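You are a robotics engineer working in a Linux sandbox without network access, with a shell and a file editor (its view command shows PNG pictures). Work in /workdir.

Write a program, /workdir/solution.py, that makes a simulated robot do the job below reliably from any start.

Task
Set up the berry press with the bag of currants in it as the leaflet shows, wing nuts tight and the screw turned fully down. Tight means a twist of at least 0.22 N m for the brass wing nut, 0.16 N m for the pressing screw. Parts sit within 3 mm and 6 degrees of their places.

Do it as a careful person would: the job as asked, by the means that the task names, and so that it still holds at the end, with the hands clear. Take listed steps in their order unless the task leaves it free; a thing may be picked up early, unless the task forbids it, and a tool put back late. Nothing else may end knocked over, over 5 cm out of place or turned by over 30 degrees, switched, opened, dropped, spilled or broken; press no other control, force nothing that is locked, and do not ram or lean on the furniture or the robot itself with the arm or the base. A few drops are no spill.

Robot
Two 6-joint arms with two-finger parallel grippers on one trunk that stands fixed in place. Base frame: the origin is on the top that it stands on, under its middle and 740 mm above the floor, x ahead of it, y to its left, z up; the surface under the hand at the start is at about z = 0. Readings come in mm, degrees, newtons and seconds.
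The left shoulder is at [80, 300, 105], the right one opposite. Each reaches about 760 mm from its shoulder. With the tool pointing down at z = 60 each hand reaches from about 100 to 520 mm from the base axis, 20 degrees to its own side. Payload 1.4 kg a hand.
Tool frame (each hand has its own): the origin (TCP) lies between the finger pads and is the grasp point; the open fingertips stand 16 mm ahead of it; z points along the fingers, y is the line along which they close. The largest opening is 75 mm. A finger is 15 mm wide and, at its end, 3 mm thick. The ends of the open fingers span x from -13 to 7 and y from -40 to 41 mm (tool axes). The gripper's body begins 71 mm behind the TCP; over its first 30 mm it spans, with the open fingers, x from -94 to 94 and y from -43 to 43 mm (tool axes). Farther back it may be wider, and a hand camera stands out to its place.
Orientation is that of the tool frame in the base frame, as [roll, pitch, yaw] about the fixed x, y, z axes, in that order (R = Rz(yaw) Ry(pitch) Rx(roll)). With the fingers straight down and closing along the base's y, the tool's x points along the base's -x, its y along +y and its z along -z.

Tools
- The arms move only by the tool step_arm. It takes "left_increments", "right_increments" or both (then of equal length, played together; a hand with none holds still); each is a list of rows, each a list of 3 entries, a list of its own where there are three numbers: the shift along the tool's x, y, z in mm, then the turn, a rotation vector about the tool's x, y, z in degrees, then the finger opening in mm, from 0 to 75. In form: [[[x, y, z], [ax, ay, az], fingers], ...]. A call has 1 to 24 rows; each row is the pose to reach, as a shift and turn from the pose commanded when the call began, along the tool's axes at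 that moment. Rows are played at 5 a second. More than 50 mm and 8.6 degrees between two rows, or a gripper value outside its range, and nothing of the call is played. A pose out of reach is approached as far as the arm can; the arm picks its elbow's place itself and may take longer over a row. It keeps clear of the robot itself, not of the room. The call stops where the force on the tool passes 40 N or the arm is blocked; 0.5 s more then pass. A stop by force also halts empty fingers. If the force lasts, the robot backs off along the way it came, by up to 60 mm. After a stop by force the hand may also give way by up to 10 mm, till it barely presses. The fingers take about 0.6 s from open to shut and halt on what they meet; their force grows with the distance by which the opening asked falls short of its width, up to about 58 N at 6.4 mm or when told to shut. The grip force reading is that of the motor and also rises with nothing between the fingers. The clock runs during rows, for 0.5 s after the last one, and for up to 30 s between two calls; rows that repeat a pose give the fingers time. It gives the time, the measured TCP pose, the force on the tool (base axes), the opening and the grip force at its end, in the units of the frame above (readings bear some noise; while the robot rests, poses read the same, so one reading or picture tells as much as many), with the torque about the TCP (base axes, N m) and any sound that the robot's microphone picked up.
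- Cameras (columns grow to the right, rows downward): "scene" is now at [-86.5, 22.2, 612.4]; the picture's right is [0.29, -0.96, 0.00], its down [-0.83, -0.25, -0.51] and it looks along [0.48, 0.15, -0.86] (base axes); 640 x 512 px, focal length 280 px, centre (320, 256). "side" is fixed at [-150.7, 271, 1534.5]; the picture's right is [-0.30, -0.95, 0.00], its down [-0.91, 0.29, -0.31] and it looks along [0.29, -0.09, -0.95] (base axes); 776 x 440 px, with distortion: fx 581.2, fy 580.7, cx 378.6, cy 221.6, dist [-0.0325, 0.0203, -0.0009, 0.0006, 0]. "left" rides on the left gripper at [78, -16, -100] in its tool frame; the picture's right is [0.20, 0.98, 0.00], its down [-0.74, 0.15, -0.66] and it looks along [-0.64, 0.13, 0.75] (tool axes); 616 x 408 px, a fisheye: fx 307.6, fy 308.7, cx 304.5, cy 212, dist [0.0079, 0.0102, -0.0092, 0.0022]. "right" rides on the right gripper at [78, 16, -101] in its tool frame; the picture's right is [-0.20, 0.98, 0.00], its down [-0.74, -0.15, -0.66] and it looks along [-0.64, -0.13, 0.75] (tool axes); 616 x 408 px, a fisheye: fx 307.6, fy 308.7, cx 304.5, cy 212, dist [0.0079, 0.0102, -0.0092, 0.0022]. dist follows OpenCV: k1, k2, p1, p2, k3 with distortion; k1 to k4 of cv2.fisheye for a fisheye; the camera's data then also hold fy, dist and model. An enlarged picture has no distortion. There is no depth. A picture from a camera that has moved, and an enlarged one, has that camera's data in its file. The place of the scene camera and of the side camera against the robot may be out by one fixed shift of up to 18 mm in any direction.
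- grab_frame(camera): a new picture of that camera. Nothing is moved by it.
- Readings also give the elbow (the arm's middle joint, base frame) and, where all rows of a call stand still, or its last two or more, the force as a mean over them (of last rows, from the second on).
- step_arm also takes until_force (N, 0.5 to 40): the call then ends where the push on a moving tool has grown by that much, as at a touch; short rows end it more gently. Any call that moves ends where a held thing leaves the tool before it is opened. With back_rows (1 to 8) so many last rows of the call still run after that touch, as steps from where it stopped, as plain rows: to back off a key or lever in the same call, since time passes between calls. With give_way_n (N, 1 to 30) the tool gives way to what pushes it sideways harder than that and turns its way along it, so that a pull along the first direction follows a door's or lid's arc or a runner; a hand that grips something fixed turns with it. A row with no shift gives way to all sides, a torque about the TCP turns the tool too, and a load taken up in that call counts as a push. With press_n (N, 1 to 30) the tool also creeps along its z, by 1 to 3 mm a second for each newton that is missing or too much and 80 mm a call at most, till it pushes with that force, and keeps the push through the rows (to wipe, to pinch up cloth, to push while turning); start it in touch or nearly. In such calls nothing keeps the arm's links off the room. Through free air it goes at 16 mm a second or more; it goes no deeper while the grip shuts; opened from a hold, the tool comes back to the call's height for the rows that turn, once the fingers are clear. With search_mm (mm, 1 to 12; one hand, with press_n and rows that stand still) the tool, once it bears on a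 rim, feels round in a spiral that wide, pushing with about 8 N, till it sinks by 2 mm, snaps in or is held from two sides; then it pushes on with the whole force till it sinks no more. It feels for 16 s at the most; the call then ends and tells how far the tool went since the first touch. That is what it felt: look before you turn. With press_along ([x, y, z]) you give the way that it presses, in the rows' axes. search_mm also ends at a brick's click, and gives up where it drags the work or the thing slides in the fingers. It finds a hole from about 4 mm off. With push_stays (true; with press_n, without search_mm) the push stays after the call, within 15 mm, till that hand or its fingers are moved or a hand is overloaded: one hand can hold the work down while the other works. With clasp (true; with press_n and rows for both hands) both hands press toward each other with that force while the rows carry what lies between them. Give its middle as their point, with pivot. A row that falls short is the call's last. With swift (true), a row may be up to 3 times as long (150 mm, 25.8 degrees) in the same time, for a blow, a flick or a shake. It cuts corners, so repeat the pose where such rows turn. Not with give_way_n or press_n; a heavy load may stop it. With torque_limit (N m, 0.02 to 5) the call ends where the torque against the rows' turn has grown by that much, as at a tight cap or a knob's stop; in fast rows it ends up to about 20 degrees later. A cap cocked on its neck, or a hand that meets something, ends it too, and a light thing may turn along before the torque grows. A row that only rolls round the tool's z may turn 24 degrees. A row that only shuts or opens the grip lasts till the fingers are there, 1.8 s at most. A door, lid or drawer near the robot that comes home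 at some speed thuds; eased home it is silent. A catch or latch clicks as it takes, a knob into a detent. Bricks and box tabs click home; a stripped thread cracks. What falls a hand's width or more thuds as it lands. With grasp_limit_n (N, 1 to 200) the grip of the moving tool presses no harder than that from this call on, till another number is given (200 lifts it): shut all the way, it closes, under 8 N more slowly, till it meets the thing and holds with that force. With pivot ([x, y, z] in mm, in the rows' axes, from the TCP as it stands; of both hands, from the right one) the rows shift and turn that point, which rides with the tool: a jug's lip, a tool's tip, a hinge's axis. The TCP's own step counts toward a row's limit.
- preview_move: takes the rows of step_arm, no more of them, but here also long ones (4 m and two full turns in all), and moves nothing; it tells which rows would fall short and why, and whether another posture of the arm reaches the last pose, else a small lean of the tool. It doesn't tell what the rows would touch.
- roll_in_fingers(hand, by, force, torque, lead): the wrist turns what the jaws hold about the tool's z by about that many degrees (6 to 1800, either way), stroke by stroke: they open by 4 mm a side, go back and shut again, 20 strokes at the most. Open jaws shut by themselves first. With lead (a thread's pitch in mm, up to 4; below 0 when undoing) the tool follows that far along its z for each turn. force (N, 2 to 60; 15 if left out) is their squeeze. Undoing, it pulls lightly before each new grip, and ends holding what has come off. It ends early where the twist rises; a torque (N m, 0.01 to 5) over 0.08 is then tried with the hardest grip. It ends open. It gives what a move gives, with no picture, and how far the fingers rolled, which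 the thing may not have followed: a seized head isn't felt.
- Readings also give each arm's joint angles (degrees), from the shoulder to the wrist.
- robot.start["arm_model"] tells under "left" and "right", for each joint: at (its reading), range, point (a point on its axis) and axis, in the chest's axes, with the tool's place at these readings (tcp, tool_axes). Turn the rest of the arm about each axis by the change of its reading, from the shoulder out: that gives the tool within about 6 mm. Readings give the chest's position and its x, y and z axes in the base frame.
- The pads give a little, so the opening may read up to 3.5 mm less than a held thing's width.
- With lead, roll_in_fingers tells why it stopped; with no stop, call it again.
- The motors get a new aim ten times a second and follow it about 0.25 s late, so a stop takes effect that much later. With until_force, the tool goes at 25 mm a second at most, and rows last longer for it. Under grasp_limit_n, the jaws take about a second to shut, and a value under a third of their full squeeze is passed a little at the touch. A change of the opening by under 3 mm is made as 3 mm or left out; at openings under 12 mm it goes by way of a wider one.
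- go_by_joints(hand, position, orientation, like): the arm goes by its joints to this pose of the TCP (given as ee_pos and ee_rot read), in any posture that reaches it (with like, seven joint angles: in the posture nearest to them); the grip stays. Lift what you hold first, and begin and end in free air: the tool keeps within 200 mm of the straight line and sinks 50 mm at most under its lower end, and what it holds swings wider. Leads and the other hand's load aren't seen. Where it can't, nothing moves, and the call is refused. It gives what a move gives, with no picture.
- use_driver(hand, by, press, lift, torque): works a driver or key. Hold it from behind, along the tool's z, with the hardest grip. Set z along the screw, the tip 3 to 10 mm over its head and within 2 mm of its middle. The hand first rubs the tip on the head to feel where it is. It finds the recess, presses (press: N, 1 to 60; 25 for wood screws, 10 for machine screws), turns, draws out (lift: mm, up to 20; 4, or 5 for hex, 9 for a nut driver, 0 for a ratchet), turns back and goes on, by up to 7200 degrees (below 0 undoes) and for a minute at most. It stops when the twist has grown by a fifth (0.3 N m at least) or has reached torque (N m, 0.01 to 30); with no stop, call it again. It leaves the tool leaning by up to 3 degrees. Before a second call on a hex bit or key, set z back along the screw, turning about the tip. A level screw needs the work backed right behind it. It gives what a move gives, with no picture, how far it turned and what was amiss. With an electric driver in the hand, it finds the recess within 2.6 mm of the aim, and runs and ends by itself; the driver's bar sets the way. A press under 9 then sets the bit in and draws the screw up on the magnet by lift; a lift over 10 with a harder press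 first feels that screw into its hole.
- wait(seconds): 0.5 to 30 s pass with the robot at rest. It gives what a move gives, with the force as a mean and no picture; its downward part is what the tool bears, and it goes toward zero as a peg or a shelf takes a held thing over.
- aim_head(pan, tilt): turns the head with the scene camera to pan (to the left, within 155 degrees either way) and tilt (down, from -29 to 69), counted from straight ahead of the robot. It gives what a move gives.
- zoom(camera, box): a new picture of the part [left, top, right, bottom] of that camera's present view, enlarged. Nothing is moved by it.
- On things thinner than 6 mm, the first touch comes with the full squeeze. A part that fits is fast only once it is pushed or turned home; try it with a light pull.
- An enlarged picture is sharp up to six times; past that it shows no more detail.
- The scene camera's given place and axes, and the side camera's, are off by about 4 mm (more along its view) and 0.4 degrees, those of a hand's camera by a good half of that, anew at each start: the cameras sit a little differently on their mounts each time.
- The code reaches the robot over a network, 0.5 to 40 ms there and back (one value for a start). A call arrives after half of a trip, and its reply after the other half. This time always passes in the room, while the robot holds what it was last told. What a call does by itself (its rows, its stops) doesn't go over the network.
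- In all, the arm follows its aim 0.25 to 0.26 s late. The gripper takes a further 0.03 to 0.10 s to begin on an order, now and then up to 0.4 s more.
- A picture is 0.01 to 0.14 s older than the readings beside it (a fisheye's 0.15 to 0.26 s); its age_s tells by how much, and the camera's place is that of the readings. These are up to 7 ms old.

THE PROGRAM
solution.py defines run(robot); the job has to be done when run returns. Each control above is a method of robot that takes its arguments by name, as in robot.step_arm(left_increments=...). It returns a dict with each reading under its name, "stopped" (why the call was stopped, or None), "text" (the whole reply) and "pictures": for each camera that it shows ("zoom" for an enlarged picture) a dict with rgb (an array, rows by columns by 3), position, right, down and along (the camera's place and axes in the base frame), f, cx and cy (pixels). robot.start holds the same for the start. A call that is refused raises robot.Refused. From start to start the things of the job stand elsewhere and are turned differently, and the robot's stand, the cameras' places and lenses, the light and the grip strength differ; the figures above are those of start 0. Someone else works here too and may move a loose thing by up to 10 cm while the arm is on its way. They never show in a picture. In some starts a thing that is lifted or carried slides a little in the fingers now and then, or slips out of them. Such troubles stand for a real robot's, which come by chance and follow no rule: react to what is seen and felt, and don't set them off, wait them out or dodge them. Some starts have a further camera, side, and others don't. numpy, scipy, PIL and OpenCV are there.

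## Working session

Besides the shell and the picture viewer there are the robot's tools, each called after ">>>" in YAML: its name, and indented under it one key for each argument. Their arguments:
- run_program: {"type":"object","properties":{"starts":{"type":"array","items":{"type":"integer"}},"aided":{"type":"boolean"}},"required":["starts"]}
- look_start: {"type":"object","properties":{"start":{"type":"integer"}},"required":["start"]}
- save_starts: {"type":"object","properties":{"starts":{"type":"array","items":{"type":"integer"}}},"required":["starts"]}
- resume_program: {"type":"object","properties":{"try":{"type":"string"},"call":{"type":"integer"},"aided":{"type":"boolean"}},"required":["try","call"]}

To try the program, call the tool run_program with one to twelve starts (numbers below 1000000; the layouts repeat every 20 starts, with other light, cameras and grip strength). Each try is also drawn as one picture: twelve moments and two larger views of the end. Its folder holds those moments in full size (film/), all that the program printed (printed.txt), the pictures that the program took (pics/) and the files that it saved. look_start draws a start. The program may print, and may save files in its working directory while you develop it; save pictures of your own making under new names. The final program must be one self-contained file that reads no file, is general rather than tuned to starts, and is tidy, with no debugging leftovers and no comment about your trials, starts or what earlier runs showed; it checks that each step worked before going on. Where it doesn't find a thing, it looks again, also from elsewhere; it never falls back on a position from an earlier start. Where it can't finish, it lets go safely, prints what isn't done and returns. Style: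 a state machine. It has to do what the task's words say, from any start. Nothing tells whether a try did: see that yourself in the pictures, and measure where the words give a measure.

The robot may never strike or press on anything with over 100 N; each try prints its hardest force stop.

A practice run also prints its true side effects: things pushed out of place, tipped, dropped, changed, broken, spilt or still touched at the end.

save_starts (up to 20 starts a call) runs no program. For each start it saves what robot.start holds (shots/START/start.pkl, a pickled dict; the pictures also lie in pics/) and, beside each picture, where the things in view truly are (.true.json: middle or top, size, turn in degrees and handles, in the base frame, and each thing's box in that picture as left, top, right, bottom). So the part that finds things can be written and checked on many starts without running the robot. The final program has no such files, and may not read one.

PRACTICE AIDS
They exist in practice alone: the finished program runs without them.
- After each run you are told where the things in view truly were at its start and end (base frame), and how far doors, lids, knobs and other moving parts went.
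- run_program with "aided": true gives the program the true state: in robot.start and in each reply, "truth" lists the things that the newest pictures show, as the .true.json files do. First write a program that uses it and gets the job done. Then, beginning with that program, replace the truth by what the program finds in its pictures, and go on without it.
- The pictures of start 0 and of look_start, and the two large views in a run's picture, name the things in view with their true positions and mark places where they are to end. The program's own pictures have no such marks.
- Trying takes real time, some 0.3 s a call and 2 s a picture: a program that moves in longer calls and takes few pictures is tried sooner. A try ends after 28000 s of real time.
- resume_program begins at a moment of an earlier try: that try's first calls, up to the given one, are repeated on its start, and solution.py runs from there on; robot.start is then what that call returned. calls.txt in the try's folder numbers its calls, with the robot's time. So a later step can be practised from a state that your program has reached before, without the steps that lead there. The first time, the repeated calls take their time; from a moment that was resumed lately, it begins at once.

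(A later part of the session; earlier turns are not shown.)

```bash
cd /workdir/dev; cat cfg.json; wc -l src/*; cat src/i_job.py
```

```text
{"draw": 1, "stop": 99, "states": ["survey", "calibrate", "sweep", "plan", "approach", "grasp", "carry", "fit", "release", "hunt", "search", "check", "prepare_nut", "wind", "tighten_nut", "prepare_screw", "stir", "tighten_screw", "leave", "recover", "set_aside", "give_up", "finish", "audit", "shove", "set_down"], "keep": 0}   185 src/a_geometry.py
   248 src/b_shapes.py
   331 src/c_vision.py
   179 src/d_belief.py
   526 src/e_planner.py
   155 src/f_rig.py
   306 src/g_eyes.py
    77 src/h_places.py
   713 src/i_job.py
  2720 total


# ---------------------------------------------------------------------------------- the job

SLIP = np.array([1.5, 0.2, 1.5, 0.5, 3, 0.5])
SETTLING = np.array([1.5, 1.5, 2, 1, 1, 1])
PLACE_SHIFT, PLACE_TURN, LUG_MISS = 2.4, 4.5, 1.7
STRAY, HINDRANCE = 6, 16
NUT_TWIST, SCREW_TWIST = 0.36, 0.3
MOST_ATTEMPTS, MOST_TROUBLES, MOST_CORRECTIONS = 30, 9, 2
WRISTS = ((0, 0), (40, 70), (-40, 70), (-40, -70), (40, -70))
SET_DOWN = (Stop(25),)
CORRECTION = (Stop(1), Stop(0.8, 0.9, guided=False))


class Job:
    """The state machine. Each state is a method that returns the next one."""

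    def __init__(self, robot):
        self.belief = Belief()
        self.rig = Rig(robot, self.belief)
        self.eyes = Eyes(self.rig)
        self.done = {}
        self.attempts, self.troubles, self.corrections = Counter(), Counter(), Counter()
        self.name = self.move = self.way = self.hand = self.turning = self.held_gap = self.origin = None
        self.banned = []

    @property
    def step(self):
        return next((step for step in STEPS if step.title not in self.done), None)

    @property
    def kind(self):
        return self.name.split()[0]

    @property
    def title(self):
        return self.step.title if self.step else "end"

    def run(self):
        state = self.begin
        while state:
            if state in (self.plan, self.hunt):
                self.attempts[self.title] += 1
                if self.attempts[self.title] > MOST_ATTEMPTS:
                    state = self.give_up
            try:
                state = state()
            except (Trouble, self.rig.robot.Refused, np.linalg.LinAlgError) as trouble:
                state = self.react(state, trouble)

    def react(self, state, trouble):
        print(f"{self.title}: {trouble}")
        self.troubles[self.title] += 1
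        if state == self.finish:
            return self.report
        if state == self.give_up or self.step is None:
            return self.finish
        if self.troubles[self.title] > MOST_TROUBLES:
            return self.give_up
        return self.recover if "press" in self.belief.places else self.survey

    # ---- finding things

    def begin(self):
        for hand in SIDE:
            self.rig.travel(hand, [self.belief.joints[hand] - (0, 30, 0, 0, 0, 0), park_joints(hand)], [ROW_SHIFT] * 2)
        return self.survey

    def survey(self):
        self.eyes.survey()
        if "press" not in self.belief.places or not self.eyes.glance("press"):
            raise Trouble("the press is not to be seen")
        return self.calibrate

    def calibrate(self):
        """Learn each arm's errors by looking at the press in different postures."""
        for hand, wrist in itertools.product(SIDE, WRISTS):
            if picture := self.look_from(hand, self.belief.middle("press"), 270, wrist):
                self.eyes.measure(picture, "press")
        return self.sweep

    def sweep(self):
        """Make sure with the hands' cameras of what the head has seen poorly, and look for what it has not found."""
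        for name in sorted(self.eyes.doubtful & self.belief.places.keys()):
            self.confirm(name, False)
        for hand, (x, y) in itertools.product(reversed(SIDE), SWEEP):
            point = np.array([x, y * SIDE[hand], 0])
            if self.belief.missing and (picture := self.look_from(hand, point, 330)):
                self.eyes.take_stock(picture, point)
                self.eyes.identify_missing([self.eyes.top_view(picture, point, 170)])
        return self.plan

    def hunt(self):
        """The part is not where it was thought to be. It may have fallen into its place, or gone with the holder."""
        if self.belief.places[self.name].parent == "holder":
            self.name = "holder"
        over_seat = norm((inv(self.step.seat) @ self.belief.relative(self.name, "press"))[:2, 3]) < 40
        self.belief.forget(self.name)
        return self.audit if over_seat and self.seek_seated() else self.search

    def search(self):
        """Look for the missing part: from several sides where it was last seen, then farther and farther off."""
        centre = self.belief.last_seen.get(self.name, self.belief.middle("press")) * (1, 1, 0)
        near, far = hands_near(centre)
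        lookouts = [(near, centre, WRISTS[0]), ("scene", centre, None), (near, centre, WRISTS[1]),
                    (near, centre, WRISTS[3]), (far, centre, WRISTS[0])]
        lookouts += sorted([("scene", np.array([x, y, 0]), None) for x, y in TILES]
                           + [(hand, np.array([x, y * SIDE[hand], 0]), WRISTS[0]) for hand in SIDE for x, y in SWEEP],
                           key=lambda lookout: norm(lookout[1] - centre))
        for camera, point, wrist in lookouts:
            if camera == "scene":
                self.park()
            picture = self.look_from(camera, point, 330, wrist) if wrist else self.rig.close_up(point + (0, 0, 20), 250)
            if picture:
                self.eyes.take_stock(picture, point)
                if self.name in self.belief.places or self.eyes.discover(self.name, picture, point):
                    self.eyes.identify_missing([self.eyes.top_view(picture, point, 180)])
                    if self.confirm(self.name, self.belief.places[self.name].parent == "table" and self.name in PARTS):
                        return self.audit
        self.belief.last_seen[self.name] = centre
        raise Trouble(f"the {self.kind} is not to be seen")

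    def confirm(self, name, fallen):
        """Look closely, from two sides, at a thing that seems to be found. Says if it is there; else forgets it."""
        doubt, seen = LEANING if fallen else on_top(2, 3) * (self.belief.places[name].parent == "table"), []
        for hand, wrist in itertools.product(hands_near(self.belief.middle(name)), (WRISTS[2], WRISTS[4], WRISTS[0])):
            if sum(seen) == 2 or len(seen) == 3:
                break
            if picture := self.look_from(hand, self.belief.middle(name), 250, wrist):
                self.eyes.follow(picture, name, None, doubt / 3 if any(seen) else doubt)
                self.eyes.mistaken(picture, name, fallen)
                seen.append(self.eyes.credit(picture, name, self.eyes.match(picture, name)[0]) > GOOD_MATCH)
        stable = Surroundings(self.belief, name).support(self.belief.pose(name), 8)
        if sum(seen) < np.clip(len(seen), 1, 2) or not stable:
            self.belief.forget(name)
        return name in self.belief.places

    def audit(self):
        """The part is found. See if it is in its place, and if the basket has kept its own."""
        if self.nearly_seated(self.name) and not self.step.travel:
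            self.done[self.title] = self.name
        titles = [title for title, name in self.done.items() if name.startswith(("half", "pin"))]
        picture = titles and self.overlook(self.belief.middle("press"))
        for title in sorted(titles, key=self.done.get):
            if not self.watch(picture, self.done[title]) and "front pin" not in self.done:
                self.name = self.done.pop(title)
                return self.hunt
        return self.plan

    def look_from(self, hand, point, distance, wrist=WRISTS[0]):
        """A picture of a point from above, between a hand's open fingers. None if the hand can't get there."""
        joints = viewpoint(self.belief, hand, point, distance, wrist)
        if joints is None:
            return None
        self.take_hand(hand)
        self.rig.go(hand, joints, above_all=True)
        if self.rig.asked_gap[hand] < WIDE_OPEN:
            self.rig.grip(hand, WIDE_OPEN)
        return self.rig.picture(hand)

    def overlook(self, point):
        """A picture from above of a point of the press."""
        point = (*point[:2], max(point[2] + 20, 120))
        picture = self.look_from(self.hand, point, 230) or self.look_from(other_hand(self.hand), point, 230)
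        return picture or self.rig.picture(self.hand)

    def seek_seated(self):
        """Look from above for the part in its place. Says if it is there."""
        picture = self.overlook((self.anchor() @ self.step.seat)[:3, 3])
        self.eyes.measure(picture, "press")
        yaws = np.arange(0, 180, 30) if kind_of(self.name).period == 180 else [0]
        heights = np.arange(PIN_SHAFT // 4 * 4 * (self.kind == "pin"), -self.step.travel - 2, -4)
        offsets = list((shift(z=heights)[:, None] @ turn(Z, yaws)).reshape(-1, 4, 4))
        if self.kind in ("bag", "disc"):
            offsets += [kind_of(self.name).lying(turn(Z, way) @ turn(X, tilt) @ turn(Z, -way))
                        for way in range(0, 360, 45) for tilt in (9, 18, 27)]
        return self.find_seated(picture, np.array(offsets), FAIR_MATCH)

    def take_hand(self, hand):
        """Work with this hand from now on, the other being out of the way."""
        self.rig.park(other_hand(hand))
        self.hand = hand

    def park(self):
        for hand in SIDE:
            self.rig.park(hand)

    # ---- choosing a move

    def misfit(self, title):
        """The motion, in the press's axes, from a step's nearest seat to where its part is."""
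        seats = next(step.seats for step in STEPS if step.title == title)
        pose = self.belief.relative(self.done[title], "press")
        return pose @ inv(seats[abs(wrap(yaw_of(seats) - yaw_of(pose))).argmin()])

    def anchor(self, guided=True):
        """The axes in which the present step's seat is given: the press's, moved along with the guides."""
        pivot = shift(*self.step.seat[:3, 3])
        errors = [untwist(inv(pivot) @ self.misfit(guide) @ pivot) for guide in self.step.guides if guided]
        error = twist(np.mean(errors or [np.zeros(6)], 0) * self.step.shares)
        return self.belief.pose("press") @ pivot @ error @ inv(pivot)

    def target(self, stop):
        """The pose of the part at a stop of its way."""
        base = self.anchor(stop.guided or self.step.title == "right half") if self.move.final else HERE
        return base @ stop.offset @ self.move.seat

    def nearly_seated(self, name):
        """Whether a part is so near the present step's seat that it only has to be set right."""
        step, pose = self.step, inv(self.step.seat) @ self.belief.relative(name, "press")
        return (name.startswith(step.kind) and -step.travel - 6 < pose[2, 3] < step.way[1].up
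                and norm(pose[:2, 3]) < (30 if step.kind == "half" else 9)
                and tilt_of(pose) < (2.5 if step.kind in ("grid", "half") else 15)
                and (step.kind != "half" or abs(yaw_of(pose)) < 45))

    def plan(self):
        self.review()
        step = self.step
        if step is None:
            return self.finish
        names = [name for name in PARTS if name.startswith(step.kind) and name not in self.done.values()]
        known = [name for name in names if name in self.belief.places]
        if not known:
            self.name = "holder" if "holder" in self.belief.missing else names[0]
            return self.search
        seated = [name for name in known if self.nearly_seated(name)]
        if seated and step.travel:
            self.name = seated[0]
            return self.prepare_nut if step.kind == "nut" else self.prepare_screw
        self.way = CORRECTION if seated else step.way
        seats = self.anchor() @ step.seats
        if seated:
            turned = abs(wrap(yaw_of(seats) - yaw_of(self.belief.pose(seated[0]))))
            seats = seats[turned <= max(turned.min(), 20)]
        offsets = self.anchor() @ np.array([stop.offset for stop in self.way]) @ inv(self.anchor())
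        for slack in (0,) if seated else (0, 4, 8)[:3 - self.troubles[step.title] % 3]:
            moves = {name: plan_move(self.belief, name, offsets @ seats[:, None], bool(seated), self.banned, slack)
                     for name in seated or known}
            if any(moves.values()):
                break
        else:
            if seated and self.corrections[step.title]:
                self.done[step.title] = seated[0]
                return self.plan
            self.name = known[self.attempts[step.title] % len(known)]
            return self.shove
        self.name = min(filter(moves.get, moves), key=lambda name: moves[name].cost)
        self.move = moves[self.name]
        if self.move.final:
            self.move.seat = inv(self.way[-1].offset) @ inv(self.anchor()) @ self.move.seat
        else:
            self.way = SET_DOWN
        place = self.belief.places[self.name]
        place.remainder = place.remainder @ self.move.symmetry
        self.take_hand(self.move.hand)
        return self.approach

    def shove(self):
        """No hand can take the part as it lies. Push it to where there is more room."""
        loose = self.belief.places[self.name].parent == "table"
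        found = loose and plan_shove(self.belief, self.name, self.attempts[self.title])
        if not found:
            raise Trouble(f"no hand can take the {self.kind} to its place")
        hand, tools = found
        self.take_hand(hand)
        self.rig.asked_gap[hand] = 0
        self.rig.go(hand, self.belief.joints_for(hand, tools[0]))
        if self.look_at_pick(1):
            self.rig.glide(hand, tools[2], 40)
            self.rig.line(hand, self.rig.readings_for(hand, tools[3:]), 25, until_force=HINDRANCE)
            pushed = (self.belief.pose(hand) - tools[2])[:3, 3] * (1, 1, 0)
            self.rig.line(hand, shift(*-12 * pushed / (norm(pushed) + 1)) @ shift(z=[0, 45]) @ self.rig.read[hand], 40)
            self.belief.put(self.name, "table", shift(*pushed) @ self.belief.pose(self.name), LEANING)
        return self.hunt

    # ---- picking up

    def grasping(self, distance=0):
        return back_off(self.belief.pose(self.name) @ self.move.grasp.tool, distance, self.move.grasp.rise)

    def look_at_pick(self, doubt=0, picture=None):
        """Measure the part that is about to be taken, and what it stands in. Says if it was seen."""
        picture = picture or self.rig.picture(self.hand)
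        parent = self.belief.places[self.name].parent
        if parent != "table":
            seen = self.eyes.measure(picture, parent, on_top(doubt, doubt) * (parent == "holder"))
            return self.eyes.measure(picture, self.name) or (seen and parent == "press")
        return self.eyes.follow(picture, self.name, on_top(doubt, doubt), LEANING)

    def approach(self):
< truncated lines 303-410 >
...belief.pose(self.name))
        self.rig.nudge(self.hand, (0, 0, -height), 25, until_force=HINDRANCE)

    def set_down(self):
        self.lower()
        self.look(SLIP / 3)
        return self.release

    def fit(self):
        if self.way is not CORRECTION and self.lug_gap() > 2 * LUG_MISS:
            return self.set_aside
        self.held_gap, trail = self.rig.gap[self.hand], []
        for stop in self.way[1:]:
            trail.append(self.rig.read[self.hand])
            if not (self.steer(stop) if stop.tolerance else self.push(stop)):
                self.rig.line(self.hand, [self.rig.read[self.hand], *trail[::-1]], 40)
                raise Trouble(f"the {self.kind} does not go into its place")
        return self.release

    def release(self):
        hand, grasp = self.hand, self.move.grasp
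        self.rig.relax(hand)
        self.rig.grip(hand, grasp.opening)
        self.belief.hand_on(self.name, "press" if self.move.final else "table", self.move.seat, ON_TOP, SETTLING)
        self.rig.glide(hand, back_off(self.belief.pose(hand), HOVER, grasp.rise))
        if self.move.final:
            return self.check
        usual = abs(tilt_of(self.move.seat) - tilt_of(kind_of(self.name).rests[0])) < 5
        return self.plan if usual and self.look_at_pick() else self.hunt

    # ---- checking

    def astray(self, step, name):
        """How far a part is from its place, as a share of what is put up with. On a thread it can only be too high."""
        kind = kind_of(name)
        pose = inv(step.seat) @ self.belief.relative(name, "press")
        if step.travel:
            return (pose[2, 3] + step.travel) / PLACE_SHIFT
        turned = wrap(yaw_of(pose), kind.period) if kind.period else 0
        middle = kind.shape.centre * (1 if step.kind == "half" else (0, 0, 1))
        shifted = (apply(pose, [middle])[0] - middle) * (1, 1, 0.7)
        return max(norm(shifted) / PLACE_SHIFT, np.hypot(turned, tilt_of(pose)) / PLACE_TURN)

    def lugs(self):
        """For both halves, how far the lugs that still have to be pinned are from their places."""
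        sides = (1,) if "front pin" in self.done else (1, -1)
        lugs = np.array([(side * LUG_SPACING, 0, HALF_SEAT + TOP_LUG) for side in sides])
        return np.array([apply(self.misfit(title), lugs) - lugs for title in BASKET])[..., :2]

    def lug_gap(self):
        return norm(np.subtract(*self.lugs())).max() if self.step and self.step.kind == "pin" else 0

    def review(self):
        """Take up again a step whose part is not quite in its place, while it can still be got at."""
        count = len(self.done)
        if any(step.title not in self.done for step in STEPS[:count]):
            return
        last = STEPS[count - 1]
        steps = [step for step in STEPS[:count]
                 if step is last or step.kind == "pin" or step.kind == "half" and last.title == "back pin"]
        faults = [step.title for step in steps if not step.travel and self.astray(step, self.done[step.title]) > 1]
        if self.lug_gap() > LUG_MISS:
            faults = [BASKET[k] for k in np.argsort(-norm(self.lugs()).max(1))] + faults
        for title in faults:
            if self.corrections[title] < MOST_CORRECTIONS:
                self.corrections[title] += 1
                del self.done[title]
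                return

    def inspect(self, picture):
        """Measure the press, the basket and the present part. Says if that was seen."""
        self.eyes.measure(picture, "press")
        for name in sorted(self.done.values()):
            if name.startswith(("half", "pin")):
                self.watch(picture, name)
        return self.eyes.follow(picture, self.name, None, (2, 2, 8, 3, 3, 3))

    def check(self):
        """See that the part has come to rest in its place, and that those before it have kept theirs."""
        seen = self.inspect(self.rig.picture(self.hand))
        if self.kind == "pin":
            seen = self.inspect(self.overlook(self.belief.middle("press"))) or seen
        if not seen:
            return self.hunt
        if not self.step.travel:
            self.done[self.title] = self.name
        return self.plan

    # ---- turning the nuts

    def height_left(self):
        return self.belief.relative(self.name, "press")[2, 3] - self.step.seat[2, 3] + self.step.travel

    def turned(self, degrees, pitch, doubt):
        """Note that the threaded part has been turned clockwise."""
        place = self.belief.places[self.name]
        place.remainder = place.remainder @ shift(z=-pitch * degrees / 360) @ turn(Z, -degrees)
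        self.belief.loosen(self.name, (0.03, 0.03, 0.05 + pitch / 20, 0.05, 0.05, doubt))

    def find_seated(self, picture, offsets, least=GOOD_MATCH):
        """Look for the part in its place, at these offsets from its seat. Says if it is there."""
        poses = inv(self.belief.pose("press")) @ self.anchor() @ self.step.seat @ offsets
        sigmas = (0.5, 0.5, 1.5, 0.8, 0.8) if self.step.travel else (2.5, 2.5, 2, 3, 3)
        turning = 12 if kind_of(self.name).period else 0
        return self.eyes.choose(picture, self.name, "press", poses, (*sigmas, turning), least)

    def look_at_thread(self, afresh=False):
        picture = self.rig.picture(self.hand)
        self.eyes.measure(picture, "press")
        if afresh or not self.eyes.follow(picture, self.name, None, (0.5, 0.5, 2, 0.5, 0.5, 25)):
            yaws = yaw_of(self.belief.relative(self.name, "press")) + np.arange(0, 180, 30)
            if not self.find_seated(picture, shift(z=self.height_left() - self.step.travel) @ turn(Z, yaws)):
                raise Trouble(f"the {self.kind} is not to be seen on its thread")

    def around(self, bearings, up=0):
        """The readings for the turning tool at bearings about the threaded part."""
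        centre = shift(*self.belief.pose(self.name)[:3, 3])
        return self.rig.readings_for(self.hand, self.turning.tools(centre @ shift(z=up), bearings))

    def bearing(self):
        return self.turning.bearing(self.belief.pose(self.name), self.belief.pose(self.hand))

    def resistance(self):
        """The torque about the threaded part's axis that the tool meets in turning clockwise."""
        lever = (self.belief.pose(self.hand)[:3, 3] - self.belief.pose(self.name)[:3, 3]) / 1000
        return self.rig.reply[self.hand + "_moment"][2] + np.cross(lever, self.rig.force(self.hand))[2]

    def enter(self, bearing, gap):
        """Bring the turning tool down beside the threaded part."""
        self.take_hand(self.turning.hand)
        self.rig.grip(self.hand, gap, grasp_limit_n=10)
        self.rig.go(self.hand, solve(shoulder(self.hand), self.around(bearing, ENTRY_HEIGHT)))
        self.look_at_thread(afresh=True)
        self.rig.line(self.hand, self.around(bearing), 40)
        self.rig.settle(self.hand)
        self.look_at_thread()

    def leave(self):
        """Let go of the threaded part, and count it as done if it is down."""
        self.rig.nudge(self.hand, (0, 0, ENTRY_HEIGHT), 40)
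        self.look_at_thread()
        if self.height_left() > 2.5:
            raise Trouble(f"the {self.kind} is stuck {self.height_left():.0f} mm above its seat")
        if self.kind == "screw":
            self.inspect(self.overlook(self.belief.middle("press")))
        self.done[self.title] = self.name
        return self.plan

    def prepare_nut(self):
        self.turning = plan_strokes(self.belief, self.name, self.height_left())
        self.enter(self.turning.entry, NUT_OPENING)
        return self.wind

    def swing(self, end, stride, sink=0, **options):
        start = self.bearing()
        shares = np.r_[np.linspace(0, 1, int(abs(end - start) / stride) + 2)[1:], 1]
        return self.rig.play(self.hand, self.around(start + shares * (end - start), -sink * shares), **options)

    def wind(self):
        """One stroke: take the nut by its hub or across its wings, and swing round it."""
        hand, turning = self.hand, self.turning
        if len(turning.drags) > MOST_STROKES:
            raise Trouble("the nut turns without getting tight")
        bearings = np.arange(turning.first, turning.last, -2)
        skews = abs(wrap(bearings - yaw_of(self.belief.pose(self.name)), 180))
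        start = bearings[np.argmax((skews < 18) | (skews > 82))]
        self.swing(start, 7.5)
        self.rig.settle(hand)
        self.rig.grip(hand, 0, grasp_limit_n=60)
        start, stride = self.bearing(), 2.5 if self.height_left() < 1.3 else 7.5
        stopped = self.swing(turning.last, stride, NUT_PITCH * (start - turning.last) / 360, torque_limit=0.2)
        tight = stopped and self.height_left() < 3 and self.tighten_nut()
        if not stopped:
            turning.drags.append(self.resistance())
        self.turned(start - self.bearing(), NUT_PITCH, 5)
        self.rig.grip(hand, NUT_OPENING)
        if tight:
            self.swing(turning.entry, 7.5)
            return self.leave
        turning.drags += [0.1] * bool(stopped)
        self.look_at_thread()
        return self.wind

    def tighten_nut(self):
        """Twist on in small steps till the nut is tight. Says if it is."""
        needed = NUT_TWIST + self.turning.drag
        pivot = shift(*self.belief.pose(self.name)[:3, 3] - self.rig.offset(self.hand))
        for _ in range(14):
            if self.resistance() > needed or self.bearing() < self.turning.last - 3:
                break
            if self.rig.line(self.hand, pivot @ turn(Z, -1.5) @ inv(pivot) @ self.rig.aim[self.hand], 20):
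                break
        tight = self.resistance() > needed
        self.rig.line(self.hand, self.rig.read[self.hand], 20)
        return tight

    # ---- turning the screw

    def bar(self):
        """The bearing of that end of the screw's bar which is pushed away from the robot."""
        return self.turning.entry + wrap(yaw_of(self.belief.pose(self.name)) - self.turning.entry, 180)

    def prepare_screw(self):
        self.turning = plan_stirring(self.belief, self.name, self.height_left())
        self.enter(self.bar() + 55, 0)
        return self.stir

    def follow_bar(self):
        """Note how far the fingers have pushed the bar on."""
        ahead = wrap(yaw_of(self.belief.pose(self.name)) - self.bearing() + BAR_LEAD - 30, 180) + 30
        self.turned(max(ahead, 0), SCREW_PITCH, 4)

    def stir(self):
        """Push the screw's bar round with the shut fingers, till it holds them back."""
        turning, bearing = self.turning, self.bearing()
        for _ in range(3):
            if len(turning.drags) > MOST_STIRS:
                raise Trouble("the screw turns without getting tight")
            angles = np.linspace(0, 40 if self.height_left() < 2.5 else 60, 4)[1:]
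            stopped = self.rig.play(self.hand, self.around(bearing - angles, -SCREW_PITCH * angles / 360))
            bearing -= angles[-1]
            self.follow_bar()
            if stopped or wrap(self.bearing() - bearing) > 28:
                return self.tighten_screw
            turning.drags.append(self.resistance())
        self.look_at_thread()
        return self.stir

    def tighten_screw(self):
        """Push the bar on, away from the robot, where the fingers can't ride up on it, till the screw is tight."""
        hand = self.hand
        self.rig.line(hand, self.around(self.bearing() + 25), 40)
        self.look_at_thread()
        if abs(wrap(self.bar() + 45 - self.bearing())) > 90:
            self.rig.nudge(hand, (0, 0, ENTRY_HEIGHT), 40)
            self.enter(self.bar() + 45, 0)
        start, needed = self.bar(), SCREW_TWIST + self.turning.drag
        self.rig.line(hand, self.around(start + np.array([BAR_LEAD, 5])), 30)
        for _ in range(14):
            tangent = -turn(Z, self.bearing() - BAR_LEAD)[:3, 1]
            if self.resistance() > needed or wrap(start - self.bearing()) > 15 or self.rig.nudge(hand, 3.5 * tangent):
                break
        tight = self.resistance() > needed
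        self.follow_bar()
        self.rig.line(hand, self.around(self.bearing() + 25), 40)
        if tight:
            return self.leave
        self.turning.drags += [self.turning.drag] * 5
        self.look_at_thread()
        return self.stir

    # ---- when something has gone wrong, and at the end

    def recover(self):
        hand = self.hand
        if hand and self.belief.held_by(hand):
            if not self.gripping():
                self.rig.pause(1)
                return self.hunt
            grasp = self.move.grasp
            if not self.look(SLIP):
                self.belief.put(self.name, hand, inv(grasp.tool), 2 * SLIP, inv(grasp.tool) @ grasp.frame)
                self.look(SLIP)
            if self.way is CORRECTION:
                return self.release
            self.rig.nudge(hand, (0, 0, 15))
            skew = norm(untwist(self.belief.relative(self.name, hand) @ grasp.tool)[3:])
            firm = self.move.final and grasp.rise and skew < 12 and abs(self.rig.gap[hand] - grasp.width) < 5
            return self.carry if firm and self.troubles[self.title] % 3 else self.set_aside
        if hand and not self.rig.parked(hand):
            self.rig.relax(hand)
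            self.rig.grip(hand, min(self.rig.gap[hand] + 20, WIDE_OPEN))
            self.rig.nudge(hand, (0, 0, 15))
        if self.name in self.belief.places and self.name not in self.done.values():
            if self.move:
                self.banned.append((self.move.hand, self.move.grasp))
            self.park()
            if self.troubles[self.title] % 2 == 0 or not self.eyes.glance(self.name, on_top(3, 10)):
                return self.hunt
        return self.plan

    def set_aside(self):
        """Put the held part down on the table, to take it afresh."""
        grasp = self.move.grasp
        self.banned.append((self.hand, grasp))
        frame = self.belief.relative(self.hand, self.name) @ inv(grasp.tool) @ grasp.frame
        move = plan_rest(self.belief, self.name, self.hand, replace(grasp, frame=frame), self.origin)
        self.move, self.way = replace(move, grasp=grasp), SET_DOWN
        return self.carry

    def give_up(self):
        if self.hand and self.belief.held_by(self.hand) and self.gripping():
            self.set_aside()
            if self.carry() == self.set_down:
                self.set_down()
                self.release()
        return self.finish

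    def finish(self):
        if self.hand and self.belief.held_by(self.hand):
            if self.gripping():
                self.lower()
            self.rig.grip(self.hand, WIDE_OPEN)
            self.belief.forget(self.name)
        self.park()
        return self.report

    def report(self):
        undone = [step.title for step in STEPS
                  if step.title not in self.done or self.astray(step, self.done[step.title]) > 3 / PLACE_SHIFT]
        print("Not done: " + ", ".join(undone) if undone else "The press is set up.")


def run(robot):
    Job(robot).run()
```

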